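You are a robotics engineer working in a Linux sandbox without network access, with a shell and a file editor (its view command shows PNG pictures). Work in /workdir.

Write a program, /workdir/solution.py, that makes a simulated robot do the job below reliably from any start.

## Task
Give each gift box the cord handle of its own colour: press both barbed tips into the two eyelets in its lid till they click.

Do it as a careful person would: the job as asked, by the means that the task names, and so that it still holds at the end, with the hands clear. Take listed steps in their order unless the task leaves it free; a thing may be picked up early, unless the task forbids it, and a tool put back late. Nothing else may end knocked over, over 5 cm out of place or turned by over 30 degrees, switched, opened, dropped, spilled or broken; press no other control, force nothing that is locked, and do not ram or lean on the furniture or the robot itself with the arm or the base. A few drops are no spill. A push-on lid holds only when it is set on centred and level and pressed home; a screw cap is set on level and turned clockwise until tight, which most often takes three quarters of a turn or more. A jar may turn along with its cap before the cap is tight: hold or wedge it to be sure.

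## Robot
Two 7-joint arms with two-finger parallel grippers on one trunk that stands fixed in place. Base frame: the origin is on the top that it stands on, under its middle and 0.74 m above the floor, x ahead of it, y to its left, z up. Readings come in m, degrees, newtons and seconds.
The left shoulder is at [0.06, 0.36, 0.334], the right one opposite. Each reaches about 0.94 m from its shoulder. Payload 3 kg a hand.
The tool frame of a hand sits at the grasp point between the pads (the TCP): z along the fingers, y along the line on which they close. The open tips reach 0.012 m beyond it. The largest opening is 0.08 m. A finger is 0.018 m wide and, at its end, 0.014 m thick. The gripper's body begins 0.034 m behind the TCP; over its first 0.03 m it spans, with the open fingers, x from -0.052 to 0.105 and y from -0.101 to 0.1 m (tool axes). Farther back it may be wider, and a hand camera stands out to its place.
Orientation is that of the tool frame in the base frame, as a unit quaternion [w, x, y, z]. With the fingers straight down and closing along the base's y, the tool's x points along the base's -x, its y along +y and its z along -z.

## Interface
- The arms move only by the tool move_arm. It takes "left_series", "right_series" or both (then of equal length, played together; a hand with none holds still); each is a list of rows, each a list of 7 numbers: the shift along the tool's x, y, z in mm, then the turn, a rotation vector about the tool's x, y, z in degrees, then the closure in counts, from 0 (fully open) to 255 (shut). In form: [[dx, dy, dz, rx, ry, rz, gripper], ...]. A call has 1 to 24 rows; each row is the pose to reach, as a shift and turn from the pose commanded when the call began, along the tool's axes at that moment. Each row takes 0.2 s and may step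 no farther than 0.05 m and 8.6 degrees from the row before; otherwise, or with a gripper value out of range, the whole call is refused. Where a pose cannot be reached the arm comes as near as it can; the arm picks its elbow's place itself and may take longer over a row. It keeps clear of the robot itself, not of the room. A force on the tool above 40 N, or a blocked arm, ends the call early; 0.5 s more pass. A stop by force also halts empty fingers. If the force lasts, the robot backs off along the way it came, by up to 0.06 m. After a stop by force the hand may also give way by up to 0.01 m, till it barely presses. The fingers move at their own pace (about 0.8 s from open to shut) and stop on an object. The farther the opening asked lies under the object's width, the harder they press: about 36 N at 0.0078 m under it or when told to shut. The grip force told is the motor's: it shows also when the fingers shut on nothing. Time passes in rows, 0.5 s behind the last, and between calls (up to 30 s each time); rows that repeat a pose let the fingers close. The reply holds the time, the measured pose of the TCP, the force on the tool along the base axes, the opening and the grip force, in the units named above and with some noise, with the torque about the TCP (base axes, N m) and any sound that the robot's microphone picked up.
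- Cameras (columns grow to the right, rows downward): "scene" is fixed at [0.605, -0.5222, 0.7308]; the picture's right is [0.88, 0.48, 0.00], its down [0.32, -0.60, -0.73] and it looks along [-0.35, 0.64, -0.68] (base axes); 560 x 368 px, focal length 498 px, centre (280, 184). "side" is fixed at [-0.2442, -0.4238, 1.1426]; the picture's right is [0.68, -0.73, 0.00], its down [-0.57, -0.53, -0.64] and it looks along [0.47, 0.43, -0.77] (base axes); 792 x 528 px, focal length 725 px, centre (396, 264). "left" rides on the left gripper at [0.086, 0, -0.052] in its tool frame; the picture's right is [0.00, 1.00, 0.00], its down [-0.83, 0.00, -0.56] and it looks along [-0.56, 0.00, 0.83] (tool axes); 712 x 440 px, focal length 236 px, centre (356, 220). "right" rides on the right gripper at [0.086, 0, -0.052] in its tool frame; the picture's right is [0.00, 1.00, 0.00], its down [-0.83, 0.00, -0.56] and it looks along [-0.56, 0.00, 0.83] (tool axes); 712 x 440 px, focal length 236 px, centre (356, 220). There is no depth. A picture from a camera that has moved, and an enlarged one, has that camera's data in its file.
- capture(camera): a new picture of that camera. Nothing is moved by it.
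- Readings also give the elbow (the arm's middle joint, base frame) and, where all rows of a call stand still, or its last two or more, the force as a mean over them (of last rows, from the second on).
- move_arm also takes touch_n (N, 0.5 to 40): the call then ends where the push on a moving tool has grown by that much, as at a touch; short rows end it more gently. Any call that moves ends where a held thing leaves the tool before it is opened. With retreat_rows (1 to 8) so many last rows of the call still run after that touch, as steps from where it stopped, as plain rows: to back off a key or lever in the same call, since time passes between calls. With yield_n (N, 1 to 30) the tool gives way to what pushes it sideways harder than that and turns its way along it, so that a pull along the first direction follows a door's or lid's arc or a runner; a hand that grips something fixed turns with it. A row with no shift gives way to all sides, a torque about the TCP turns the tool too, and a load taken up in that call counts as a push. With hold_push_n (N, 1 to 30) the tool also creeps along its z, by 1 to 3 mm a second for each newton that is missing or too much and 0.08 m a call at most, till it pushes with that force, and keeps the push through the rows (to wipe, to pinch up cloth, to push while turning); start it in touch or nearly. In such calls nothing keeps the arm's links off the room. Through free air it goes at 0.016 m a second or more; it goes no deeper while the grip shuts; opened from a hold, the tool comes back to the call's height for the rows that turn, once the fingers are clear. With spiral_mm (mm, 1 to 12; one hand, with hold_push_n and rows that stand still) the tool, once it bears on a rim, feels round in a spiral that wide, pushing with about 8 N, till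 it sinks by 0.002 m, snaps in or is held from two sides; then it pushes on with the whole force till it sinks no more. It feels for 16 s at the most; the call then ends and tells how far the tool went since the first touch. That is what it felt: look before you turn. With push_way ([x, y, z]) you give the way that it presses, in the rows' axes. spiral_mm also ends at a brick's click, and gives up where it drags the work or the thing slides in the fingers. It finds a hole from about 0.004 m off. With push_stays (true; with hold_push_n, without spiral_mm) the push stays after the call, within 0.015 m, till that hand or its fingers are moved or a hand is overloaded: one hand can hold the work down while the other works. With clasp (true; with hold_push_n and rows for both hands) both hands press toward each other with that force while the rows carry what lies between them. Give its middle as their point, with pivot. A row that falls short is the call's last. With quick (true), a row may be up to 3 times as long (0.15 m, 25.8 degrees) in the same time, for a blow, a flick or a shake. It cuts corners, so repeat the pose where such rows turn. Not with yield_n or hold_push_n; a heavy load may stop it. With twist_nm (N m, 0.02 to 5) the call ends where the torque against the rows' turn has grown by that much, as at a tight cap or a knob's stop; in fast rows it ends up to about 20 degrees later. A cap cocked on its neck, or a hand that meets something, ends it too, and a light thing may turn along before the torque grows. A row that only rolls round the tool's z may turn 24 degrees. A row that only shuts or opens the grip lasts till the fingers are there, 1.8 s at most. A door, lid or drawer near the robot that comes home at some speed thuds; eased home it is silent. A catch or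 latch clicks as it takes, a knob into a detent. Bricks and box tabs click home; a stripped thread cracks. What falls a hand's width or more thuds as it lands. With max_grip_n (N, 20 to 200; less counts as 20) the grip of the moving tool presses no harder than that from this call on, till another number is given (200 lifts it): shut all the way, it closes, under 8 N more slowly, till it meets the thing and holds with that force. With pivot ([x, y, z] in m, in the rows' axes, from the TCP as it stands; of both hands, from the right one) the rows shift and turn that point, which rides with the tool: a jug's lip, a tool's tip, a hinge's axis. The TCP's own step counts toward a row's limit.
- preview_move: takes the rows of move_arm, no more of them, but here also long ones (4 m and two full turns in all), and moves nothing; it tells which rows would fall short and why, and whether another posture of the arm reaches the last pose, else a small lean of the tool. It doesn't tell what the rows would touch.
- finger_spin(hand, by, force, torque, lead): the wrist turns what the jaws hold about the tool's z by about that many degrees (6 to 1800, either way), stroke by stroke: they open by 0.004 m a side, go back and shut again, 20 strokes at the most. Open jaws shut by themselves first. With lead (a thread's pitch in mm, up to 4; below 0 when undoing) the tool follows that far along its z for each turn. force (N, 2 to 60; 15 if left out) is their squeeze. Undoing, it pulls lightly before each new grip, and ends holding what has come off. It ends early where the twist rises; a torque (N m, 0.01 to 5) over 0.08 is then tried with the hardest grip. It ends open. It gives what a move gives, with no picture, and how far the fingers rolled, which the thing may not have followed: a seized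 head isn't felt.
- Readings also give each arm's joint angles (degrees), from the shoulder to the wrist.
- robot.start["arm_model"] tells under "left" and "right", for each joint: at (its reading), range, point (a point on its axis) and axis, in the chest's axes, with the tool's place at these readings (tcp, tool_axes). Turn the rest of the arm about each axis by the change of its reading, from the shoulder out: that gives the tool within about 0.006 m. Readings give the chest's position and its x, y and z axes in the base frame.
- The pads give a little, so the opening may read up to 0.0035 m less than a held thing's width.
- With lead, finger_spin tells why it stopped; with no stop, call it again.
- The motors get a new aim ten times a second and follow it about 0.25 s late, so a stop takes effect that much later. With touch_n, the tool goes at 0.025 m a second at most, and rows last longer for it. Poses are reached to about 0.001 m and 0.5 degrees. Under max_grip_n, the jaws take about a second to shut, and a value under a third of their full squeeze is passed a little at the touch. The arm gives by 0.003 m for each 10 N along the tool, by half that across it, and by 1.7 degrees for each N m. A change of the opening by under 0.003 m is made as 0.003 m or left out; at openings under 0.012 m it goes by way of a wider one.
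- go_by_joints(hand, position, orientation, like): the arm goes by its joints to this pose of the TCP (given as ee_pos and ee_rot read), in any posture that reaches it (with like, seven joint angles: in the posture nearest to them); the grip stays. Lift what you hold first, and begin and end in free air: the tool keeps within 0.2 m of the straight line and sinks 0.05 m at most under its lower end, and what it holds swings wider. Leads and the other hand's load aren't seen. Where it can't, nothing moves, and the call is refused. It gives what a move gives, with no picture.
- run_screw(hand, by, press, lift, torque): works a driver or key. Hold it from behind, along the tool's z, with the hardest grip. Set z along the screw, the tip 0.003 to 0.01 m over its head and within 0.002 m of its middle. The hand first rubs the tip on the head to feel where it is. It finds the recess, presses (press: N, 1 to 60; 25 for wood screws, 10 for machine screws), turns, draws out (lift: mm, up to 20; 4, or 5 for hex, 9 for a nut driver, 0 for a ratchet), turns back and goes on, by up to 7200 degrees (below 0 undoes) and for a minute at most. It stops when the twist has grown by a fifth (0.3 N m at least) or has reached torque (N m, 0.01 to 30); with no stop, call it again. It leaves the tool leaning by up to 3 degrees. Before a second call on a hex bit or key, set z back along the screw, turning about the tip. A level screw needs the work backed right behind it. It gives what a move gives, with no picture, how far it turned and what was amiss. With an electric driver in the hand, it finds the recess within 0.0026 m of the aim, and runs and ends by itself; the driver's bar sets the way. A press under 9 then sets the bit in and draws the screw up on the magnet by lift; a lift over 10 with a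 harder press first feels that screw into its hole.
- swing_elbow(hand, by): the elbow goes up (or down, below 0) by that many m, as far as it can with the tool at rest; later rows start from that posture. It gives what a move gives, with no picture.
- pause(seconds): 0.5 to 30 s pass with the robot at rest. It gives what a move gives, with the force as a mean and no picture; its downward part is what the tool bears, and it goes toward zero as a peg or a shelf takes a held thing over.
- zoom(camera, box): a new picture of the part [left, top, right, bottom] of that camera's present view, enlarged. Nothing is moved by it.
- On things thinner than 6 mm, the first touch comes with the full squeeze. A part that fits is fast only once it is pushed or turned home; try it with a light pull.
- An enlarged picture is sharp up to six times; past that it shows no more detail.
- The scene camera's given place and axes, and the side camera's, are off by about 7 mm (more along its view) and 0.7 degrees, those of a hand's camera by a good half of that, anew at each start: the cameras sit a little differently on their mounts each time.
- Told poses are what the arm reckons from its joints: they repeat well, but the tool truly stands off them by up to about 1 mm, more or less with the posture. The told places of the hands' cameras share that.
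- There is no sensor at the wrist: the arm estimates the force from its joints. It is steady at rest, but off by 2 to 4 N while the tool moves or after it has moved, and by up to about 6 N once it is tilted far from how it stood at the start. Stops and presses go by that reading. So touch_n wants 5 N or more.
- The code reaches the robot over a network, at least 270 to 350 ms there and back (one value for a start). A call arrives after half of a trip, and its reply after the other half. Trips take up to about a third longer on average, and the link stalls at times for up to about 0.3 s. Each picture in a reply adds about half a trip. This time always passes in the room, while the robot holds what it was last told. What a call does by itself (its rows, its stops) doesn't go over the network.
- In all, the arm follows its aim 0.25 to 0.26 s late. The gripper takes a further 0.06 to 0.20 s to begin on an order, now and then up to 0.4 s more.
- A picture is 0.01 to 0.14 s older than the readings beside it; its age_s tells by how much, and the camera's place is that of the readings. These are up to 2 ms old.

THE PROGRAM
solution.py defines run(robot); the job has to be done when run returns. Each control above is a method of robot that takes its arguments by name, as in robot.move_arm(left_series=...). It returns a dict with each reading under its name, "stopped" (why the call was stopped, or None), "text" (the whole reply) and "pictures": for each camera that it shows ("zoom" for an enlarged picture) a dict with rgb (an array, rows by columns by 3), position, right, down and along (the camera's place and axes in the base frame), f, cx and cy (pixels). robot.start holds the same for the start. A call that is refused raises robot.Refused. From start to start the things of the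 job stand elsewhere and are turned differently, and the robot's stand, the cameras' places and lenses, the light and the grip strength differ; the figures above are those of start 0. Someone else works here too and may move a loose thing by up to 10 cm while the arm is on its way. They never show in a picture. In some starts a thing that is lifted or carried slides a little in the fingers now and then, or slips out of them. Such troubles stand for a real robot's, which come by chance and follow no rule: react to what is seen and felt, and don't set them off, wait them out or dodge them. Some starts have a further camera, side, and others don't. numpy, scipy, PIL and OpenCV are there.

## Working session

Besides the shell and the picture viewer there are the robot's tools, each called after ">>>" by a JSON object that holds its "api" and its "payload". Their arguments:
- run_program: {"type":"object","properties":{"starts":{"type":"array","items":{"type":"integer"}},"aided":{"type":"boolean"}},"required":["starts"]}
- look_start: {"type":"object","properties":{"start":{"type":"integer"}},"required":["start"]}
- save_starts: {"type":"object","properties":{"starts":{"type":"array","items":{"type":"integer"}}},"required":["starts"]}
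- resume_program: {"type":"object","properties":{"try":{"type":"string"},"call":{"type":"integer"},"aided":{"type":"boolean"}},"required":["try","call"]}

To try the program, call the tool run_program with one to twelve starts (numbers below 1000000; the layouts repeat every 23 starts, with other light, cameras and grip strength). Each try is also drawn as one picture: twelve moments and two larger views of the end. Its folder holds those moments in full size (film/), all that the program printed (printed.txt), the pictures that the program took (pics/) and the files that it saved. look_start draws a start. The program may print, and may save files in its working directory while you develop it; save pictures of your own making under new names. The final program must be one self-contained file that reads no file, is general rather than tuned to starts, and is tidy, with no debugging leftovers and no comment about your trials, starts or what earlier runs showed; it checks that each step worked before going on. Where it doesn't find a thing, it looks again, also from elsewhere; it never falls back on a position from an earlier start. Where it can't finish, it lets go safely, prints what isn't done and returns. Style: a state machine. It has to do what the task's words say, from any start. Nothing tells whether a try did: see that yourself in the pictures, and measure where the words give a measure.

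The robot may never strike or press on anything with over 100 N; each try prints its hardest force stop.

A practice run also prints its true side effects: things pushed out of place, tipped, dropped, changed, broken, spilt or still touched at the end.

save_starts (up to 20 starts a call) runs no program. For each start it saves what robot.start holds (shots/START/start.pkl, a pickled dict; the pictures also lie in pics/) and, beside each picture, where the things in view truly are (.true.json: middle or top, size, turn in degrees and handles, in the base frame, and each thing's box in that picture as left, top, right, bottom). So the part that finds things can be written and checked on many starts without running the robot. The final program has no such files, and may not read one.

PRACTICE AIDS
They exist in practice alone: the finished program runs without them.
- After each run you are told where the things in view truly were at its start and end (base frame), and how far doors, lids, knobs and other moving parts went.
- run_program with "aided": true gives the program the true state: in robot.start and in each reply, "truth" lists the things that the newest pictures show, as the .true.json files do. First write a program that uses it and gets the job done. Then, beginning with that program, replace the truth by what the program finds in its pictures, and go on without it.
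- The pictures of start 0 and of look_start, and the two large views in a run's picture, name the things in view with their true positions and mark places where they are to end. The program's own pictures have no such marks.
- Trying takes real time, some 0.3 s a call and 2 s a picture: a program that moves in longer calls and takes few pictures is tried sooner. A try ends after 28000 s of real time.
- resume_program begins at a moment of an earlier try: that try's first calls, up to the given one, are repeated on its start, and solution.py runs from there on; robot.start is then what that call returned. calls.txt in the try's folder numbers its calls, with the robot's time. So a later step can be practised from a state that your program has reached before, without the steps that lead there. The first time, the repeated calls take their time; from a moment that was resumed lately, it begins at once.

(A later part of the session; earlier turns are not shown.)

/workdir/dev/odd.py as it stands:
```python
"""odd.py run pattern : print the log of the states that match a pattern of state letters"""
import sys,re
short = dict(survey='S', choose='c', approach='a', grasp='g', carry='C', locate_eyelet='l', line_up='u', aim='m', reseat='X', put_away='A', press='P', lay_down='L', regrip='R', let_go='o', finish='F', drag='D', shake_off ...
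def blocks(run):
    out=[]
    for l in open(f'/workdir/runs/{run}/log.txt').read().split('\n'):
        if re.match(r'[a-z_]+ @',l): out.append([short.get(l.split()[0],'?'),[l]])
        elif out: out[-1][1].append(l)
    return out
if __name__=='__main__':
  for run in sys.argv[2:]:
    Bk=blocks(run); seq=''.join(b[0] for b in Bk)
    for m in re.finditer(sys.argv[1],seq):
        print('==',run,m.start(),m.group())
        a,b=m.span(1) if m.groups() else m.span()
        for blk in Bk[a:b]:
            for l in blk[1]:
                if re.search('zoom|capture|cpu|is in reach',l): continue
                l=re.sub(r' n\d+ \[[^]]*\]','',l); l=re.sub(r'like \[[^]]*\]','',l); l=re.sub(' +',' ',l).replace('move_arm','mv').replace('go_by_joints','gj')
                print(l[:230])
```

>>> {"api": "run_program", "payload": {"starts": [34,23,53,77,70,71,72,73,74,75,78,79], "aided": true}}

```text
start 34: the program ran to its end; ended at 587 s after 360 calls; force stops 0; side effects: none; picture: runs/023_start34/film.png
truly, at the start (base frame, m): purple cord handle middle [0.265, 0.048, 0.003]; purple cord tip middle [0.339, 0.062, 0.007], turned -102.0 degrees; purple cord tip middle [0.326, 0.003, 0.007], turned -102.0 degrees; pink cord handle middle [0.219, -0.096, 0.003]; pink cord tip middle [0.289, -0.068, 0.007], turned -91.0 degrees; pink cord tip middle [0.288, -0.128, 0.007], turned -91.0 degrees; green cord handle middle [0.187, 0.163, 0.003]; green cord tip middle [0.261, 0.179, 0.007], turned -101.0 degrees; green cord tip middle [0.249, 0.12, 0.007], turned -101.0 degrees; green gift box middle [0.447, -0.123, 0.03], turned -80.0 degrees; handle chart middle [0.624, 0.049, 0.113], turned -87.0 degrees; pink gift box middle [0.46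, 0.029, 0.03], turned -94.0 degrees; purple cord spool middle [0.635, 0.48, 0.045], turned -90.0 degrees; purple gift box middle [0.453, 0.222, 0.03], turned -117.0 degrees; green webbing roll middle [0.625, -0.43, 0.013], turned -90.0 degrees
truly, at the end (base frame, m): purple cord handle middle [0.454, 0.244, 0.074]; purple cord tip middle [0.469, 0.255, 0.066], turned 129.0 degrees; purple cord tip middle [0.437, 0.19, 0.066], turned 39.0 degrees; pink cord handle middle [0.456, 0.008, 0.074]; pink cord tip middle [0.462, 0.066, 0.066], turned 108.0 degrees; pink cord tip middle [0.458, -0.006, 0.066], turned 46.0 degrees; green cord handle middle [0.474, -0.11, 0.07]; green cord tip middle [0.44, -0.088, 0.066], turned -98.0 degrees; green cord tip middle [0.453, -0.158, 0.066], turned 142.0 degrees
586 s ScagClumPkumPo ScagCLRgClumPo ScagClumPo ScagCLRgClumPo ScagCClumPkumPo ScagCLRgClumPkumPmPo SF [2, 2, 2]

start 23: the program ran to its end; ended at 588 s after 353 calls; force stops 0; side effects: none; picture: runs/023_start23/film.png
truly, at the start (base frame, m): purple cord handle middle [0.228, 0.011, 0.003]; purple cord tip middle [0.293, 0.051, 0.007], turned -81.0 degrees; purple cord tip middle [0.302, -0.008, 0.007], turned -81.0 degrees; pink cord handle middle [0.237, -0.12, 0.003]; pink cord tip middle [0.296, -0.073, 0.007], turned -75.0 degrees; pink cord tip middle [0.312, -0.131, 0.007], turned -75.0 degrees; green cord handle middle [0.24, 0.312, 0.003]; green cord tip middle [0.316, 0.306, 0.007], turned -118.0 degrees; green cord tip middle [0.288, 0.253, 0.007], turned -118.0 degrees; green gift box middle [0.445, -0.124, 0.03], turned -117.0 degrees; purple cord spool middle [0.635, 0.53, 0.045], turned -90.0 degrees; purple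 gift box middle [0.449, 0.236, 0.03], turned -78.0 degrees; handle chart middle [0.613, 0.127, 0.113], turned -92.0 degrees; pink gift box middle [0.435, 0.044, 0.03], turned -84.0 degrees; green webbing roll middle [0.625, -0.38, 0.013], turned -90.0 degrees
truly, at the end (base frame, m): purple cord handle middle [0.442, 0.255, 0.073]; purple cord tip middle [0.442, 0.272, 0.066], turned 130.0 degrees; purple cord tip middle [0.457, 0.202, 0.066], turned 64.0 degrees; pink cord handle middle [0.449, 0.051, 0.073]; pink cord tip middle [0.432, 0.079, 0.066], turned 20.0 degrees; pink cord tip middle [0.439, 0.008, 0.066], turned 38.0 degrees; green cord handle middle [0.458, -0.139, 0.07]; green cord tip middle [0.461, -0.092, 0.066], turned 127.0 degrees; green cord tip middle [0.429, -0.157, 0.066], turned 158.0 degrees
588 s ScagCClumPXPo ScagCLRgClumPkumPo ScagClumPo ScagCLRgClumPo ScagCLRgClumPo ScagCLRgClumPo SF [2, 2, 2]

start 53: the program ran to its end; ended at 554 s after 323 calls; force stops 0; side effects: none; picture: runs/023_start53/film.png
truly, at the start (base frame, m): purple cord handle middle [0.292, 0.016, 0.003]; purple cord tip middle [0.339, 0.076, 0.007], turned -62.0 degrees; purple cord tip middle [0.368, 0.023, 0.007], turned -62.0 degrees; pink cord handle middle [0.258, -0.194, 0.003]; pink cord tip middle [0.307, -0.135, 0.007], turned -63.0 degrees; pink cord tip middle [0.334, -0.189, 0.007], turned -63.0 degrees; green cord handle middle [0.136, 0.13, 0.003]; green cord tip middle [0.211, 0.143, 0.007], turned -104.0 degrees; green cord tip middle [0.197, 0.084, 0.007], turned -104.0 degrees; handle chart middle [0.624, 0.035, 0.113], turned -91.0 degrees; purple cord spool middle [0.635, 0.48, 0.045], turned -90.0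 degrees; purple gift box middle [0.422, 0.166, 0.03], turned -99.0 degrees; green gift box middle [0.429, -0.172, 0.03], turned -111.0 degrees; pink gift box middle [0.456, 0.008, 0.03], turned -94.0 degrees
truly, at the end (base frame, m): purple cord handle middle [0.453, 0.163, 0.064]; purple cord tip middle [0.417, 0.131, 0.066], turned 137.0 degrees; purple cord tip middle [0.428, 0.202, 0.066], turned -99.0 degrees; pink cord handle middle [0.488, 0.012, 0.065]; pink cord tip middle [0.454, -0.028, 0.066], turned 18.0 degrees; pink cord tip middle [0.459, 0.044, 0.066], turned 114.0 degrees; green cord handle middle [0.442, -0.184, 0.072]; green cord tip middle [0.416, -0.206, 0.066], turned 169.0 degrees; green cord tip middle [0.442, -0.139, 0.066], turned -51.0 degrees
554 s ScagClumPXPo ScagClumPo ScagCLRgClumPo ScagCLRgClumPo ScagCLRgClumPo ScagClumPo SF [2, 2, 2]

start 77: the program ran to its end; ended at 544 s after 338 calls; force stops 0; side effects: none; picture: runs/023_start77/film.png
truly, at the start (base frame, m): purple cord handle middle [0.135, -0.011, 0.003]; purple cord tip middle [0.197, 0.039, 0.006], turned -80.0 degrees; purple cord tip middle [0.208, -0.025, 0.006], turned -81.0 degrees; pink cord handle middle [0.093, -0.055, 0.003]; pink cord tip middle [0.153, -0.003, 0.006], turned -61.0 degrees; pink cord tip middle [0.164, -0.059, 0.006], turned -70.0 degrees; green cord handle middle [0.179, 0.12, 0.003]; green cord tip middle [0.242, 0.163, 0.007], turned -79.0 degrees; green cord tip middle [0.253, 0.104, 0.007], turned -79.0 degrees; purple cord spool middle [0.535, 0.53, 0.045], turned -90.0 degrees; handle chart middle [0.524, 0.123, 0.113], turned -89.0 degrees; purple gift box middle [0.352, 0.25, 0.03], turned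 -96.0 degrees; pink gift box middle [0.345, 0.085, 0.03], turned -90.0 degrees; green gift box middle [0.328, -0.054, 0.03], turned -86.0 degrees
truly, at the end (base frame, m): purple cord handle middle [0.288, 0.235, 0.036]; purple cord tip middle [0.348, 0.214, 0.066], turned 118.0 degrees; purple cord tip middle [0.187, 0.208, 0.007], turned 123.0 degrees; pink cord handle middle [0.363, 0.085, 0.076]; pink cord tip middle [0.346, 0.049, 0.066], turned 20.0 degrees; pink cord tip middle [0.345, 0.121, 0.066], turned 27.0 degrees; green cord handle middle [0.313, -0.066, 0.073]; green cord tip middle [0.33, -0.09, 0.066], turned -168.0 degrees; green cord tip middle [0.326, -0.018, 0.066], turned 7.0 degrees
Not done: 1 of 2 tips aren't in the box at [0.35 0.25].
544 s ScagClumPo ScagCLRgClumPo ScagCLRgClumPo ScagCLRgClumPo ScagCLRgClumPo ScacacacacacacacacacacacacacacacSF [1, 2, 2]

start 70: the program ran to its end; ended at 523 s after 316 calls; force stops 0; side effects: none; picture: runs/023_start70/film.png
truly, at the start (base frame, m): purple cord handle middle [0.247, -0.017, 0.003]; purple cord tip middle [0.319, -0.015, 0.007], turned -107.0 degrees; purple cord tip middle [0.301, -0.074, 0.006], turned -107.0 degrees; pink cord handle middle [0.2, -0.2, 0.003]; pink cord tip middle [0.245, -0.138, 0.007], turned -59.0 degrees; pink cord tip middle [0.276, -0.19, 0.007], turned -59.0 degrees; green cord handle middle [0.174, -0.031, 0.003]; green cord tip middle [0.213, 0.034, 0.006], turned -59.0 degrees; green cord tip middle [0.243, -0.012, 0.007], turned -66.0 degrees; green gift box middle [0.451, -0.274, 0.03], turned -104.0 degrees; purple cord spool middle [0.635, 0.38, 0.045], turned -90.0 degrees; handle chart middle [0.616, -0.127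, 0.113], turned -93.0 degrees; purple gift box middle [0.422, 0.1, 0.03], turned -62.0 degrees; pink gift box middle [0.414, -0.056, 0.03], turned -79.0 degrees; green webbing roll middle [0.625, -0.53, 0.013], turned -90.0 degrees
truly, at the end (base frame, m): purple cord handle middle [0.435, 0.112, 0.071]; purple cord tip middle [0.439, 0.068, 0.066], turned -169.0 degrees; purple cord tip middle [0.405, 0.132, 0.066], turned -63.0 degrees; pink cord handle middle [0.427, -0.039, 0.073]; pink cord tip middle [0.407, -0.02, 0.066], turned 8.0 degrees; pink cord tip middle [0.421, -0.091, 0.066], turned -162.0 degrees; green cord handle middle [0.467, -0.28, 0.077]; green cord tip middle [0.46, -0.239, 0.066], turned 153.0 degrees; green cord tip middle [0.442, -0.309, 0.066], turned 63.0 degrees
523 s ScagCLRgClumPo ScagCLRgClumPo ScagClumPo ScagClumPo ScagClumPo ScagClumPXPo SF [2, 2, 2]

start 71: the program ran to its end; ended at 499 s after 316 calls; force stops 0; side effects: none; picture: runs/023_start71/film.png
truly, at the start (base frame, m): purple cord handle middle [0.226, -0.042, 0.003]; purple cord tip middle [0.286, 0.004, 0.007], turned -76.0 degrees; purple cord tip middle [0.301, -0.054, 0.007], turned -76.0 degrees; pink cord handle middle [0.263, -0.128, 0.003]; pink cord tip middle [0.334, -0.102, 0.007], turned -94.0 degrees; pink cord tip middle [0.331, -0.162, 0.007], turned -94.0 degrees; green cord handle middle [0.213, 0.154, 0.003]; green cord tip middle [0.281, 0.187, 0.007], turned -87.0 degrees; green cord tip middle [0.284, 0.127, 0.007], turned -87.0 degrees; handle chart middle [0.623, 0.034, 0.113], turned -93.0 degrees; green gift box middle [0.438, -0.129, 0.03], turned -106.0 degrees; purple cord spool middle [0.635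, 0.48, 0.045], turned -90.0 degrees; purple gift box middle [0.468, 0.207, 0.03], turned -95.0 degrees; pink gift box middle [0.43, 0.049, 0.03], turned -108.0 degrees; green webbing roll middle [0.625, -0.43, 0.013], turned -90.0 degrees
truly, at the end (base frame, m): purple cord handle middle [0.477, 0.214, 0.075]; purple cord tip middle [0.471, 0.243, 0.066], turned 108.0 degrees; purple cord tip middle [0.465, 0.171, 0.066], turned 8.0 degrees; pink cord handle middle [0.449, 0.061, 0.073]; pink cord tip middle [0.419, 0.014, 0.066], turned 159.0 degrees; pink cord tip middle [0.44, 0.083, 0.066], turned -37.0 degrees; green cord handle middle [0.453, -0.142, 0.071]; green cord tip middle [0.448, -0.094, 0.066], turned 163.0 degrees; green cord tip middle [0.428, -0.164, 0.066], turned 180.0 degrees
499 s ScagClumPo ScagClumPo ScagClumPo ScagCLRgClumPo ScagClumPXPXPo ScagCLRgClumPo SF [2, 2, 2]

start 72: the program ran to its end; ended at 481 s after 297 calls; force stops 0; side effects: none; picture: runs/023_start72/film.png
truly, at the start (base frame, m): purple cord handle middle [0.209, 0.035, 0.003]; purple cord tip middle [0.265, 0.086, 0.007], turned -72.0 degrees; purple cord tip middle [0.284, 0.029, 0.007], turned -72.0 degrees; pink cord handle middle [0.202, -0.114, 0.003]; pink cord tip middle [0.278, -0.105, 0.007], turned -106.0 degrees; pink cord tip middle [0.261, -0.162, 0.007], turned -106.0 degrees; green cord handle middle [0.189, 0.175, 0.003]; green cord tip middle [0.262, 0.195, 0.007], turned -99.0 degrees; green cord tip middle [0.253, 0.135, 0.007], turned -99.0 degrees; purple cord spool middle [0.635, 0.48, 0.045], turned -90.0 degrees; handle chart middle [0.61, -0.007, 0.113], turned -87.0 degrees; purple gift box middle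 [0.439, 0.229, 0.03], turned -110.0 degrees; pink gift box middle [0.416, 0.038, 0.03], turned -120.0 degrees; green gift box middle [0.426, -0.196, 0.03], turned -94.0 degrees
truly, at the end (base frame, m): purple cord handle middle [0.472, 0.228, 0.063]; purple cord tip middle [0.452, 0.263, 0.066], turned -113.0 degrees; purple cord tip middle [0.427, 0.195, 0.066], turned 132.0 degrees; pink cord handle middle [0.444, 0.03, 0.066]; pink cord tip middle [0.398, 0.006, 0.066], turned -150.0 degrees; pink cord tip middle [0.434, 0.069, 0.066], turned -27.0 degrees; green cord handle middle [0.455, -0.195, 0.063]; green cord tip middle [0.428, -0.16, 0.066], turned 162.0 degrees; green cord tip middle [0.423, -0.232, 0.066], turned -180.0 degrees
481 s ScagClumPo ScagClumPo ScagClumPo ScagClumPo ScagClumPo ScagCLRgClumPXPo SF [2, 2, 2]

start 73: the program ran to its end; ended at 496 s after 282 calls; force stops 0; side effects: none; picture: runs/023_start73/film.png
truly, at the start (base frame, m): purple cord handle middle [0.278, -0.085, 0.003]; purple cord tip middle [0.343, -0.045, 0.007], turned -82.0 degrees; purple cord tip middle [0.351, -0.105, 0.007], turned -82.0 degrees; pink cord handle middle [0.226, -0.205, 0.003]; pink cord tip middle [0.284, -0.156, 0.007], turned -72.0 degrees; pink cord tip middle [0.302, -0.213, 0.007], turned -72.0 degrees; green cord handle middle [0.181, 0.021, 0.003]; green cord tip middle [0.254, 0.043, 0.007], turned -96.0 degrees; green cord tip middle [0.247, -0.017, 0.007], turned -96.0 degrees; green gift box middle [0.432, -0.234, 0.03], turned -76.0 degrees; green webbing roll middle [0.625, -0.53, 0.013], turned -90.0 degrees; purple cord spool middle [0.635, 0.38, 0.045], turned -90.0 degrees; handle chart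 middle [0.617, -0.124, 0.113], turned -94.0 degrees; purple gift box middle [0.421, 0.095, 0.03], turned -95.0 degrees; pink gift box middle [0.431, -0.077, 0.03], turned -92.0 degrees
truly, at the end (base frame, m): purple cord handle middle [0.452, 0.089, 0.064]; purple cord tip middle [0.418, 0.059, 0.066], turned -152.0 degrees; purple cord tip middle [0.424, 0.13, 0.066], turned -12.0 degrees; pink cord handle middle [0.379, -0.152, 0.029]; pink cord tip middle [0.43, -0.113, 0.066], turned 20.0 degrees; pink cord tip middle [0.313, -0.215, 0.006], turned -157.0 degrees; green cord handle middle [0.463, -0.227, 0.062]; green cord tip middle [0.441, -0.269, 0.066], turned 133.0 degrees; green cord tip middle [0.423, -0.199, 0.066], turned -9.0 degrees
Not done: 1 of 2 tips aren't in the box at [ 0.43 -0.08].
496 s ScagClumPo ScagClumPo ScagCLRgClumPo ScagCLRgo ScagClumPo ScagClumPo ScScSF [2, 1, 2]

start 74: the program ran to its end; ended at 568 s after 343 calls; force stops 0; side effects: none; picture: runs/023_start74/film.png
truly, at the start (base frame, m): purple cord handle middle [0.163, -0.056, 0.003]; purple cord tip middle [0.212, 0.002, 0.007], turned -64.0 degrees; purple cord tip middle [0.238, -0.052, 0.007], turned -64.0 degrees; pink cord handle middle [0.032, -0.139, 0.003]; pink cord tip middle [0.1, -0.106, 0.007], turned -88.0 degrees; pink cord tip middle [0.102, -0.166, 0.007], turned -88.0 degrees; green cord handle middle [0.13, 0.116, 0.003]; green cord tip middle [0.167, 0.183, 0.007], turned -52.0 degrees; green cord tip middle [0.204, 0.136, 0.007], turned -52.0 degrees; handle chart middle [0.527, 0.024, 0.113], turned -89.0 degrees; green gift box middle [0.338, -0.206, 0.03], turned -83.0 degrees; pink gift box middle [0.347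, -0.05, 0.03], turned -106.0 degrees; purple cord spool middle [0.535, 0.43, 0.045], turned -90.0 degrees; purple gift box middle [0.317, 0.124, 0.03], turned -87.0 degrees; green webbing roll middle [0.525, -0.48, 0.013], turned -90.0 degrees
truly, at the end (base frame, m): purple cord handle middle [0.329, 0.129, 0.078]; purple cord tip middle [0.316, 0.16, 0.066], turned 123.0 degrees; purple cord tip middle [0.319, 0.088, 0.066], turned 155.0 degrees; pink cord handle middle [0.356, -0.058, 0.076]; pink cord tip middle [0.337, -0.085, 0.066], turned 62.0 degrees; pink cord tip middle [0.357, -0.015, 0.066], turned -101.0 degrees; green cord handle middle [0.371, -0.215, 0.063]; green cord tip middle [0.342, -0.242, 0.066], turned 118.0 degrees; green cord tip middle [0.334, -0.17, 0.066], turned 41.0 degrees
568 s ScagClumPo ScagClumPo ScagClumPo ScagCLRgClumPo ScagCLo ScagCLRgClumPo ScagCLRgClumPo SF [2, 2, 2]

start 75: the program ran to its end; ended at 427 s after 249 calls; force stops 0; side effects: none; picture: runs/023_start75/film.png
truly, at the start (base frame, m): purple cord handle middle [0.263, -0.09, 0.003]; purple cord tip middle [0.338, -0.092, 0.007], turned -115.0 degrees; purple cord tip middle [0.313, -0.146, 0.007], turned -115.0 degrees; pink cord handle middle [0.137, -0.154, 0.003]; pink cord tip middle [0.208, -0.126, 0.007], turned -92.0 degrees; pink cord tip middle [0.206, -0.186, 0.007], turned -92.0 degrees; green cord handle middle [0.257, 0.071, 0.003]; green cord tip middle [0.331, 0.086, 0.007], turned -102.0 degrees; green cord tip middle [0.319, 0.027, 0.007], turned -102.0 degrees; handle chart middle [0.618, 0.012, 0.113], turned -92.0 degrees; purple gift box middle [0.449, 0.097, 0.03], turned -68.0 degrees; green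 gift box middle [0.406, -0.279, 0.03], turned -93.0 degrees; purple cord spool middle [0.635, 0.38, 0.045], turned -90.0 degrees; pink gift box middle [0.439, -0.093, 0.03], turned -71.0 degrees; green webbing roll middle [0.625, -0.53, 0.013], turned -90.0 degrees
truly, at the end (base frame, m): purple cord handle middle [0.458, 0.11, 0.075]; purple cord tip middle [0.436, 0.13, 0.066], turned 177.0 degrees; purple cord tip middle [0.463, 0.064, 0.066], turned 62.0 degrees; pink cord handle middle [0.474, -0.099, 0.065]; pink cord tip middle [0.427, -0.059, 0.066], turned 42.0 degrees; pink cord tip middle [0.451, -0.127, 0.066], turned 38.0 degrees; green cord handle middle [0.342, -0.323, 0.032]; green cord tip middle [0.405, -0.315, 0.066], turned -139.0 degrees; green cord tip middle [0.27, -0.401, 0.007], turned 161.0 degrees
Not done: 1 of 2 tips aren't in the box at [ 0.41 -0.28].
427 s ScagClumPo ScagCLRgClumPo ScagClumPo ScagClumPo ScagClumPo ScScSF [2, 2, 1]

start 78: the program ran to its end; ended at 536 s after 307 calls; force stops 0; side effects: none; picture: runs/023_start78/film.png
truly, at the start (base frame, m): purple cord handle middle [0.32, -0.095, 0.003]; purple cord tip middle [0.377, -0.045, 0.007], turned -72.0 degrees; purple cord tip middle [0.395, -0.102, 0.007], turned -72.0 degrees; pink cord handle middle [0.195, -0.179, 0.003]; pink cord tip middle [0.247, -0.124, 0.007], turned -66.0 degrees; pink cord tip middle [0.271, -0.179, 0.007], turned -66.0 degrees; green cord handle middle [0.154, 0.114, 0.003]; green cord tip middle [0.229, 0.104, 0.007], turned -120.0 degrees; green cord tip middle [0.199, 0.053, 0.007], turned -120.0 degrees; handle chart middle [0.618, 0.031, 0.113], turned -90.0 degrees; purple gift box middle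 [0.45, 0.166, 0.03], turned -116.0 degrees; green webbing roll middle [0.625, -0.48, 0.013], turned -90.0 degrees; green gift box middle [0.421, -0.229, 0.03], turned -70.0 degrees; purple cord spool middle [0.635, 0.43, 0.045], turned -90.0 degrees; pink gift box middle [0.453, -0.005, 0.03], turned -93.0 degrees
truly, at the end (base frame, m): purple cord handle middle [0.479, 0.153, 0.061]; purple cord tip middle [0.465, 0.198, 0.066], turned 42.0 degrees; purple cord tip middle [0.434, 0.133, 0.066], turned -7.0 degrees; pink cord handle middle [0.471, -0.002, 0.072]; pink cord tip middle [0.455, 0.031, 0.066], turned -142.0 degrees; pink cord tip middle [0.451, -0.041, 0.066], turned 18.0 degrees; green cord handle middle [0.449, -0.218, 0.062]; green cord tip middle [0.409, -0.196, 0.066], turned -138.0 degrees; green cord tip middle [0.433, -0.263, 0.066], turned 168.0 degrees
536 s ScagClumPo ScagClumPo ScacagCLRgClumPo ScagClumPo ScacagCLRgClumPo ScagClumPo SF [2, 2, 2]

start 79: the program ran to its end; ended at 481 s after 300 calls; force stops 0; side effects: none; picture: runs/023_start79/film.png
truly, at the start (base frame, m): purple cord handle middle [0.257, -0.049, 0.003]; purple cord tip middle [0.332, -0.037, 0.007], turned -104.0 degrees; purple cord tip middle [0.318, -0.095, 0.007], turned -104.0 degrees; pink cord handle middle [0.173, -0.149, 0.003]; pink cord tip middle [0.231, -0.099, 0.007], turned -72.0 degrees; pink cord tip middle [0.249, -0.156, 0.007], turned -72.0 degrees; green cord handle middle [0.25, 0.036, 0.003]; green cord tip middle [0.287, 0.102, 0.007], turned -52.0 degrees; green cord tip middle [0.324, 0.055, 0.007], turned -52.0 degrees; purple gift box middle [0.446, 0.182, 0.03], turned -118.0 degrees; handle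 chart middle [0.614, -0.018, 0.113], turned -91.0 degrees; purple cord spool middle [0.635, 0.43, 0.045], turned -90.0 degrees; green gift box middle [0.468, -0.194, 0.03], turned -94.0 degrees; pink gift box middle [0.427, -0.043, 0.03], turned -112.0 degrees; green webbing roll middle [0.625, -0.48, 0.013], turned -90.0 degrees
truly, at the end (base frame, m): purple cord handle middle [0.432, 0.213, 0.069]; purple cord tip middle [0.463, 0.213, 0.066], turned 132.0 degrees; purple cord tip middle [0.428, 0.15, 0.066], turned 109.0 degrees; pink cord handle middle [0.436, -0.054, 0.076]; pink cord tip middle [0.413, -0.076, 0.066], turned 43.0 degrees; pink cord tip middle [0.441, -0.01, 0.066], turned -149.0 degrees; green cord handle middle [0.446, -0.2, 0.079]; green cord tip middle [0.47, -0.158, 0.066], turned 174.0 degrees; green cord tip middle [0.466, -0.23, 0.066], turned 35.0 degrees
481 s ScagClClumPo ScagClumPo ScagClumPo ScagClumPo ScagClumPo ScagClumPkumPo SF [2, 2, 2]
```

```bash
cd /workdir && python dev/odd.py '(ScScS)F' 023_start73 023_start75 | cut -c1-260; python dev/odd.py '(Scacac)acacacacacacacacacacacacacSF' 023_start77 | cut -c1-260
```

```text
== 023_start73 66 ScScSF
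survey @479.0 #274
 #275 481.9 gj r -> [0.3775 0.0125 0.2948] F [-3.3 -1.9 2. ] w 0.0279 q [-15. -13. 84. 142. -79. 66. 74.]
 #276 484.2 gj r -> [0.3696 0.0058 0.3677] F [-1.1 -1.6 1.4] w 0.0279 q [ 22. -9. 40. 124. -32. 78. 58.]
 #277 486.4 gj r -> [0.3635 0.0002 0.4219] F [-0.2 -0.8 -2.2] w 0.0279 q [ 44. -7. 0. 112. 14. 90. 42.]
 boxes -75 [0.4232 0.0973] 84.9 [1 1] m0; -17 [ 0.432 -0.0766] 88.4 [1 0] m3; 128 [ 0.4304 -0.2332] 104.3 [1 1] m0
 tips -17 [ 0.317 -0.223 0.006] -68 s1.16 c0
choose @486.4 #278
 #279 490.1 gj r -> [ 0.2995 -0.3601 0.6857] F [-1.7 2.7 0. ] w 0.0279 q [ -0. -40. -0. 100. 0. 120. -0.]
 plan right hue -75 cost 2.0 first [ 0.411 0.052 0.171 50. 47.08 ] last [ 0.383 0.018 0.145 50. 47.08 ] about 0
survey @490.1 #279
 #280 492.5 gj l -> [ 0.363 -0.0011 0.4218] F [0.3 0.2 0.7] w 0.0279 q [ 44. -7. 0. 112. 14. 90. 42.]
 boxes -75 [0.4232 0.0973] 84.9 [1 1] m0; -17 [ 0.4298 -0.076 ] 88.4 [1 0] m11; 128 [ 0.4304 -0.2332] 104.3 [1 1] m0
 tips -17 [ 0.314 -0.222 0.006] -69 s1.13 c0
choose @492.5 #281
 #282 496.3 gj l -> [0.2993 0.3602 0.6857] F [ 1.9 -0.3 1.5] w 0.0279 q [ 0. -40. -0. 100. 0. 120. 0.]
 plan right hue -75 cost 2.0 first [ 0.411 0.052 0.171 50. 47.08 ] last [ 0.383 0.018 0.145 50. 47.08 ] about 0
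survey @496.3 #282
 boxes -75 [0.4232 0.0973] 84.9 [1 1] m0; -17 [ 0.4298 -0.076 ] 88.4 [1 0] m19; 128 [ 0.4304 -0.2332] 104.3 [1 1] m0
 tips -17 [ 0.314 -0.222 0.006] -69 s1.13 c0
== 023_start75 57 ScScSF
survey @409.4 #242
 #243 412.2 gj l -> [0.5033 0.0038 0.5435] F [-1.6 -0.4 -2.7] w 0.0276 q [ 9. -10. 41. 109. -53. 72. 73.]
 #244 414.8 gj l -> [0.3625 0.0002 0.4217] F [1.5 0.4 0. ] w 0.0276 q [ 44. -7. 0. 112. 14. 90. 42.]
 boxes -90 [0.451 0.098] 111.5 [1 1] m1; -31 [ 0.4395 -0.0922] 108.9 [1 1] m0; 140 [ 0.4072 -0.2792] 87.0 [1 0] m0
 tips 140 [ 0.268 -0.41 0.006] -108 s1.16 c0
choose @414.8 #245
 #246 419.6 gj l -> [0.2995 0.3602 0.686 ] F [-1.3 -1. -1. ] w 0.0276 q [ 0. -40. 0. 100. 0. 120. 0.]
 plan left hue -31 cost 4.0 first [ 0.443 -0.122 0.172 -30. 47.164] last [ 0.405 -0.1 0.146 -30. 47.164] about 0
survey @419.6 #246
 #247 422.8 gj r -> [ 0.3627 -0.0009 0.4224] F [ 0.9 1.6 -0.7] w 0.0285 q [ 43. -8. 1. 112. 14. 90. 42.]
 boxes -90 [0.451 0.098] 111.5 [1 1] m1; -31 [ 0.4395 -0.0922] 108.9 [1 1] m0; 140 [ 0.4062 -0.2791] 87.0 [1 0] m8
 tips 140 [ 0.267 -0.41 0.006] -110 s1.17 c0
choose @422.8 #248
 #249 426.6 gj r -> [ 0.2986 -0.361 0.6864] F [ 0.3 1.2 -1.4] w 0.0285 q [ -0. -40. 0. 100. 0. 120. 0.]
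 plan left hue -31 cost 4.0 first [ 0.443 -0.122 0.172 -30. 47.164] last [ 0.405 -0.1 0.146 -30. 47.164] about 0
survey @426.6 #249
 boxes -90 [0.451 0.098] 111.5 [1 1] m1; -31 [ 0.4395 -0.0922] 108.9 [1 1] m0; 140 [ 0.4062 -0.2791] 87.0 [1 0] m16
 tips 140 [ 0.267 -0.41 0.006] -110 s1.17 c0
== 023_start77 69 ScacacacacacacacacacacacacacacacSF
survey @500.8 #303
 #304 504.2 gj r -> [ 0.3629 -0.0002 0.4219] F [ 1.6 -0.7 -0.1] w 0.0281 q [ 81. -9. -35. 113. 10. 89. 46.]
 boxes -79 [0.3521 0.2497] 84.3 [1 0] m1; -22 [0.3441 0.0843] 90.1 [1 1] m2; 131 [ 0.3273 -0.0552] 93.2 [1 1] m1
 tips -79 [0.182 0.205 0.006] -146 s1.25 c0
choose @504.2 #305
 plan left hue -79 cost 4.6 first [ 0.198 0.215 0.14 33.746 14. ] last [ 0.198 0.215 0.015 33.746 14. ] about 
approach @504.2 #305
 #306 508.6 gj r -> [ 0.299 -0.3599 0.6854] F [0.4 0.1 1.1] w 0.0281 q [ 0. -40. -0. 100. 0. 120. -0.]
 #307 513.5 gj l -> [0.1973 0.2154 0.1397] F [ 1.6 -2. 0.1] w 0.0281 q [ 78. -4. -5. 164. 150. -28. -46.]
 #308 513.5 preview_move l left hand would fall short: row 2, 3 (row 2: the arm would meet the robot's body; short by 0.07 m and 0.0 degrees; no clear posture reaches the last pose from here; it does with the tool turned by [3.
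choose @513.5 #308
 plan left hue -79 cost 7.9 first [ 0.198 0.215 0.14 33.746 14. ] last [ 0.198 0.215 0.015 33.746 14. ] about 
approach @513.5 #308
 #309 515.1 gj l -> [0.1976 0.2153 0.1396] F [ 1.9 -1.9 -0.1] w 0.0281 q [ 78. -4. -5. 164. 150. -28. -46.]
 #310 515.1 preview_move l left hand would fall short: row 2, 3 (row 2: the arm would meet the robot's body; short by 0.07 m and 0.0 degrees; no clear posture reaches the last pose from here; it does with the tool turned by [3.
choose @515.1 #310
 plan left hue -79 cost 11.4 first [ 0.198 0.215 0.14 33.746 14. ] last [ 0.198 0.215 0.015 33.746 14. ] about 
```

```bash
cd /workdir && grep -m1 -A0 "would meet the robot's body" runs/023_start77/calls.txt; grep -n "#30[789]" runs/023_start77/log.txt | head -3; python dev/odd.py '(ScagCLRgClumPo)Scacac' 023_start77 | grep -E "plan|tips|boxes" | cut -c1-220;  python dev/odd.py '(ScagClumPo)ScScSF' 023_start75 | cut -c1-220; python dev/odd.py 'Scag(CLRgoS)' 023_start73 | cut -c1-220; grep "would meet" runs/*/log.txt | cut -c1-200 | sort | uniq | awk -F: '{print $1}' | uniq -c
```

```text
556:    #307 513.5 go_by_joints l like [ 82.  -5.  -9. 164. 149. -28. -45.] -> [0.1973 0.2154 0.1397] F [ 1.6 -2.   0.1] w 0.0281 q [ 78.  -4.  -5. 164. 150. -28. -46.]
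557:    #308 513.5 preview_move l left hand would fall short: row 2, 3 (row 2: the arm would meet the robot's body; short by 0.07 m and 0.0 degrees; no clear posture reaches the last pose from here; it does with the tool turned by [3.
559:choose @513.5 #308
 boxes -79 [0.3512 0.2497] 84.4 [0 0] m0; -22 [0.3441 0.0843] 90.1 [1 1] m2; 131 [ 0.3273 -0.0552] 93.2 [1 1] m1
 tips -79 [0.202 0.038 0.006] 10 s1.25 c0; -79 [ 0.212 -0.022 0.006] 7 s1.24 c0
 plan right hue -79 cost 16.9 first [ 0.183 0.034 0.34 190.494 -14. ] last [ 0.183 0.034 0.015 190.494 -14. ] about 
 plan right hue -79 cost 16.9 first [ 0.183 0.034 0.34 190.494 -14. ] last [ 0.183 0.034 0.015 190.494 -14. ] about 
 plan right hue -79 cost 10.5 first [ 0.249 0.257 0.32 510. -14.313] last [ 0.264 0.09 0.14 510. -50. ] about 
 plan right hue -79 cost 7.6 first [ 0.17 0.176 0.32 85. 4.61 ] last [ 0.317 0.177 0.15 50. 39.61 ] about 0
 boxes -79 [0.3519 0.2497] 84.3 [0 0] m1; -22 [0.3441 0.0843] 90.1 [1 1] m2; 131 [ 0.3273 -0.0552] 93.2 [1 1] m1
 boxes -79 [0.3519 0.2497] 84.3 [0 0] m1; -22 [0.3441 0.0843] 90.1 [1 1] m2; 131 [ 0.3273 -0.0552] 93.2 [1 1] m1
== 023_start75 47 ScagClumPoScScSF
survey @350.6 #202
 #203 356.3 gj l -> [0.3632 0.0001 0.422 ] F [-3.2 0.6 -2.8] w 0.0276 q [ 38. -7. 5. 112. 14. 90. 41.]
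 boxes -90 [0.451 0.098] 111.5 [1 1] m1; -31 [ 0.4405 -0.093 ] 108.9 [0 1] m0; 140 [ 0.4071 -0.2789] 87.0 [1 0] m0
 tips -31 [ 0.254 -0.116 0.006] -166 s1.13 c0; 140 [ 0.268 -0.41 0.006] -107 s1.14 c0
choose @356.3 #204
 plan left hue -31 cost 0.6 first [ 0.273 -0.111 0.14 14.157 -43. ] last [ 0.273 -0.111 0.016 14.157 -43. ] about 
approach @356.3 #204
 #205 360.6 gj l -> [ 0.2729 -0.1108 0.1396] F [-0.9 -0.1 1.1] w 0.0276 q [ 24. 25. 32. 123. 32. 57. 46.]
 #207 362.0 mv l -> [ 0.2724 -0.1117 0.1268] F [-1. 1. 0.2] w 0.0276 q [ 24. 27. 31. 123. 32. 56. 46.]
 tip [ 0.2544 -0.116 -165.843 ] -> along -1.5 side 0.2 turn -1 s1.30
 #210 364.7 mv l -> [ 0.2734 -0.1119 0.0498] F [-0.6 -0.5 0.2] w 0.0276 q [ 27. 38. 29. 120. 29. 50. 42.]
 tip [ 0.2558 -0.1158 -167.3042] -> along -0.6 side -0.1 turn 1 s1.32
 #212 367.5 mv l -> [ 0.2757 -0.1109 0.0163] F [-1.1 1.1 1.6] w 0.0276 q [ 28. 42. 27. 118. 28. 46. 41.]
grasp @367.5 #212
 #213 369.4 mv l -> [ 0.2755 -0.1108 0.0164] F [-1.2 1.1 1.7] w 0.0108 q [ 28. 42. 27. 118. 28. 46. 41.]
 #214 370.7 mv l -> [ 0.2752 -0.1104 0.0504] F [-0.8 -0.6 -0.7] w 0.0108 q [ 27. 37. 28. 120. 29. 49. 42.]
 hold [16.3668 -0. 28.9474] 42.8 -> [16.4984 0. 29.1062] 42.8
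carry @370.7 #215
 #216 373.4 mv l -> [ 0.2758 -0.1103 0.13 ] F [-2.5 -0.1 -2.7] w 0.0108 q [ 24. 26. 31. 122. 31. 57. 46.]
 hold [16.4984 0. 29.1062] 42.8 -> [16.4224 0. 29.0149] 42.8
 #218 377.8 gj l -> [ 0.3596 -0.1165 0.171 ] F [-2.3 0.3 -3.5] w 0.0108 q [ 4. 29. 58. 120. -44. 54. 73.]
 #219 380.7 gj l -> [ 0.4434 -0.1215 0.1722] F [-2.7 -0.6 -2.5] w 0.0106 q [ -18. 52. 74. 128. -124. 52. 104.]
 plan left hue -31 cost 4.0 first [ 0.443 -0.122 0.172 -30. 47.164] last [ 0.405 -0.1 0.146 -30. 47.164] about 0
locate_eyelet @380.7 #220
 hold [16.4224 0. 29.0149] 42.8 -> [18.2877 0.6525 31.2599] 42.8
 #224 385.1 mv l -> [ 0.4896 -0.1054 0.1734] F [-4.5 2.7 -0.4] w 0.0106 q [ -21. 53. 72. 125. -125. 48. 99.]
 #225 386.5 mv l -> [ 0.4885 -0.1057 0.118 ] F [-2.3 -0.3 -0.7] w 0.0106 q [ -17. 58. 66. 123. -132. 48. 103.]
 #226 387.8 mv l -> [ 0.4424 -0.1214 0.1226] F [ 1.9 0. -0.7] w 0.0106 q [ -15. 57. 69. 127. -131. 54. 107.]
 boxes -90 [0.451 0.098] 111.5 [1 1] m1; -31 [ 0.4395 -0.0922] 108.9 [0 1] m0; 140 [ 0.4071 -0.2789] 87.0 [1 0] m0
 eyelet [ 0.4512 -0.1263 0.0605] felt 0.0605
line_up @387.8 #226
 hold [18.2877 0.6525 31.2599] 42.8 -> [18.3289 1.0575 31.3069] 42.8
 boxes -90 [0.451 0.098] 111.5 [1 1] m1; -31 [ 0.4395 -0.0922] 108.9 [0 1] m0; 140 [ 0.4071 -0.2789] 87.0 [1 0] m0
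 eyelet [ 0.4513 -0.1262 0.0605] felt 0.0605
aim @387.8 #228
 #229 391.0 mv l -> [ 0.4417 -0.122 0.1004] F [-3.1 2.5 1.1] w 0.0106 q [ -13. 59. 66. 126. -134. 55. 109.]
 hold [18.3289 1.0575 31.3069] 42.8 -> [18.1392 0.885 31.0909] 42.8
press @391.0 #230
 #231 393.6 mv l -> [ 0.4415 -0.1222 0.0944] F [-1.3 -0.4 0.6] w 0.0106 q [ -12. 59. 65. 126. -135. 55. 109.]
 #232 394.8 mv l -> [ 0.4415 -0.1221 0.0931] F [-0.2 -0.1 2.3] w 0.0106 q [ -12. 59. 65. 126. -135. 55. 109.]
 #233 396.1 mv l -> [ 0.4417 -0.1221 0.0919] F [-0.8 -0.1 4.7] w 0.0106 q [ -12. 60. 65. 126. -135. 55. 109.]
 #234 397.4 mv l -> [ 0.4415 -0.1219 0.0907] F [0. 1.6 9. ] w 0.0106 q [ -12. 60. 65. 126. -136. 55. 110.]
 #235 398.8 mv l -> [ 0.4416 -0.1217 0.0884] F [-0.2 2.6 9.2] w 0.0106 q [ -12. 60. 65. 126. -136. 55. 110.]
 #236 400.2 mv l -> [ 0.4416 -0.122 0.0872] F [-2.5 2.1 13.4] w 0.0106 q [ -12. 60. 64. 126. -136. 55. 110.]
 #237 401.5 mv l -> [ 0.4416 -0.122 0.0826] F [-1.8 2.2 10.3] w 0.0106 q [ -11. 60. 64. 126. -137. 55. 110.] <heard: snap>
 #238 402.9 mv l -> [ 0.4415 -0.122 0.0826] F [-2.1 3.5 17.9] w 0.0106 q [ -11. 60. 64. 126. -137. 55. 111.]
 #239 404.2 mv l -> [ 0.4416 -0.122 0.0826] F [-1.5 0.9 4.9] w 0.0106 q [ -11. 60. 64. 126. -137. 55. 110.]
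 eyelet [ 0.4513 -0.1262 0.0605] felt 0.0605
let_go @404.2 #239
 #240 405.9 mv l -> [ 0.4416 -0.1221 0.0815] F [-1.2 0.3 1.9] w 0.0276 q [ -11. 60. 64. 126. -136. 55. 110.]
 #241 408.0 mv l -> [ 0.4038 -0.1003 0.1471] F [ 0.1 1.6 -1.8] w 0.0276 q [ -20. 52. 75. 136. -128. 56. 110.]
 #242 409.4 mv l -> [ 0.4027 -0.1003 0.2006] F [-2.3 -0.1 -0.8] w 0.0276 q [ -25. 48. 82. 137. -120. 54. 105.]
== 023_start73 37 ScagCLRgoS
carry @321.5 #178
 #179 324.1 mv l -> [ 0.3081 -0.1684 0.1309] F [1.8 1.8 0.4] w 0.0114 q [ 76. 22. -10. 122. -18. 34. 92.]
 hold [31.6248 0.0975 -0.6075] -14.1 -> [30.3689 0.8496 0.9056] -14.1
 plan left hue -17 cost 0.3 first [ 0.309 -0.171 0.14 10.111 14. ] last [ 0.309 -0.171 0.015 10.111 14. ] about 
lay_down @324.1 #180
 #181 334.2 gj l -> [ 0.2918 -0.1723 0.1197] F [-1.7 1.9 -0.8] w 0.0111 q [ 43. 25. 24. 123. -31. 34. -100.]
 #183 336.3 mv l -> [ 0.2925 -0.1721 0.0407] F [ 0.6 2.4 -1.3] w 0.0111 q [ 47. 35. 18. 120. -39. 27. -93.]
 #184 338.2 mv l -> [ 0.2917 -0.1717 0.0166] F [0.9 2. 2.4] w 0.0111 q [ 48. 38. 16. 118. -41. 25. -91.]
 plan left hue -17 cost 8.8 first [ 0.292 -0.172 0.12 530. -7.918] last [ 0.298 -0.174 0.14 530. -36. ] about 
regrip @338.2 #184
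 #185 339.9 mv l -> [ 0.2918 -0.1716 0.0164] F [1.2 2. 3.2] w 0.0183 q [ 48. 38. 16. 118. -41. 25. -91.]
 #186 341.5 mv l -> [ 0.2981 -0.1738 0.0182] F [2.2 2.3 0.9] w 0.0183 q [ 78. 38. -10. 118. -77. 26. -47.]
 tip [ 0.3163 -0.1772 350. ] -> along 3.5 side -3.2 turn 1 s0.63
 #188 343.3 mv l -> [ 0.2992 -0.1785 0.0177] F [0.5 3.1 6.3] w 0.0183 q [ 78. 38. -10. 117. -77. 26. -47.]
grasp @343.3 #188
 #189 345.2 mv l -> [ 0.2982 -0.1797 0.0191] F [-1.3 1.2 8.1] w 0.0003 q [ 79. 38. -10. 117. -78. 26. -46.]
let_go @345.2 #189
 #190 347.3 mv l -> [ 0.2982 -0.1796 0.0186] F [ 0.5 1.4 -0.6] w 0.0279 q [ 79. 38. -10. 117. -78. 26. -46.]
 #191 349.3 mv l -> [ 0.2645 -0.1719 0.0881] F [ 2.1 1.3 -1. ] w 0.0279 q [ 79. 26. -7. 125. -71. 31. -53.]
 #192 351.0 mv l -> [ 0.2652 -0.1715 0.2005] F [ 1.4 0. -0.7] w 0.0279 q [ 77. 11. -3. 129. -58. 38. -69.]
survey @351.0 #192
 #193 354.7 gj l -> [0.3628 0.0004 0.4217] F [ 2.1 1.3 -0.3] w 0.0279 q [ 47. -7. -3. 112. 14. 90. 42.]
 boxes -75 [0.4193 0.0956] 85.0 [0 0] m0; -17 [ 0.4296 -0.0762] 88.4 [1 0] m3; 128 [ 0.4304 -0.2332] 104.3 [1 1] m0
 tips -75 [ 0.355 -0.102 0.006] 8 s1.18 c0; -75 [ 0.346 -0.043 0.006] 10 s1.15 c0; -17 [ 0.314 -0.222 0.006] -68 s1.13 c0
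     10 runs/012_start4/log.txt
      1 runs/016_start8/log.txt
      1 runs/020_start31/log.txt
      1 runs/020_start8/log.txt
      1 runs/020_start9/log.txt
      1 runs/021_start32/log.txt
      1 runs/022_start55/log.txt
     15 runs/023_start77/log.txt
      2 runs/023_start78/log.txt
```

```bash
cd /workdir && grep -h "    tip \[" runs/023_*/log.txt | wc -l; python dev/odd.py 'L(Rg)' $(ls runs | grep 023_) | grep -E "==|tip \[|hold" | cut -c1-150 | awk '/==/{printf "\n%s ", $2; next} {sub(/.*->/,""); printf "%s | ", $0}'
```

```text
169

023_start23  along -0.3 side 2.2 turn -1 s1.31 |  [19.6187 0.4125 25.6085] 35.8 | 
023_start23  along 1.0 side 0.4 turn 1 s1.29 |  [19.4317 -0.3 25.157 ] 36.2 | 
023_start23  along 0.1 side -3.1 turn -1 s1.29 |  [19.7989 0.5775 26.3231] 36.1 | 
023_start23  along 0.0 side -1.9 turn 2 s1.29 |  [15.8428 -1.7625 28.01 ] 43.1 | 
023_start34  along -0.2 side 0.3 turn -2 s1.29 |  [15.8079 0. 28.3937] 43.3 | 
023_start34  along -0.9 side -0.2 turn -2 s1.27 |  [19.3277 1.3275 26.1346] 36.2 | 
023_start34  along 0.0 side -0.6 turn -3 s0.58 |  [16.7107 -0.645 30.1179] 42.9 | 
023_start53  along 1.2 side -2.9 turn -2 s1.27 |  [19.9764 0.735 26.4116] 36.1 | 
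023_start53  along -1.1 side -0.2 turn -1 s1.25 |  [20.0878 -0.5025 26.637 ] 36.4 | 
023_start53  along -1.1 side -1.9 turn -1 s1.27 |  [15.3553 1.5675 27.4582] 42.8 | 
023_start70  along 0.4 side -2.2 turn -2 s1.30 |  [15.5553 -1.7325 26.8646] 43.2 | 
023_start70  along -0.2 side -1.3 turn -0 s1.29 |  [15.4263 0.6825 27.7962] 43.3 | 
023_start71  along -0.5 side -1.5 turn -2 s1.29 |  [15.8858 -1.065 27.9644] 43.0 | 
023_start71  along 0.2 side -0.3 turn -1 s1.28 |  [19.2757 -1.08 26.3684] 36.2 | 
023_start72  along 1.1 side -2.7 turn 0 s1.29 |  [16.777 1.0875 28.9215] 43.1 | 
023_start73  along -0.2 side -0.5 turn -4 s1.27 |  [16.6889 -1.155 27.2713] 42.9 | 
023_start73  along 3.5 side -3.2 turn 1 s0.63 | 
023_start74  along -0.6 side -1.7 turn -0 s1.30 |  [15.6314 -1.0875 27.8483] 43.3 | 
023_start74  along -0.8 side 1.4 turn 9 s1.25 |  [20.5621 0.0975 27.0508] 36.0 | 
023_start74  along 0.8 side -2.1 turn 2 s1.30 |  [16.861 -0.6825 27.5268] 43.0 | 
023_start75  along -1.4 side -0.4 turn 0 s1.26 |  [16.3683 -0.435 27.6818] 43.2 | 
023_start77  along -2.3 side 1.6 turn 13 s1.23 |  [19.6214 0.51 26.846 ] 36.0 | 
023_start77  along -0.0 side -2.3 turn 3 s1.28 |  [16.2134 1.185 27.6355] 43.1 | 
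023_start77  along -4.5 side 0.4 turn -0 s1.24 |  [16.2861 -0.105 27.6468] 43.4 | 
023_start77  along 1.1 side -2.0 turn -0 s1.30 |  [12.52 0.3 29.3908] 50.4 | 
023_start78  along 0.5 side -2.2 turn -1 s1.25 |  [15.8276 -0.1725 28.2656] 43.0 | 
023_start78  along -2.0 side -0.8 turn -3 s1.26 |  [16.1947 1.2675 27.4149] 43.0 | 
```

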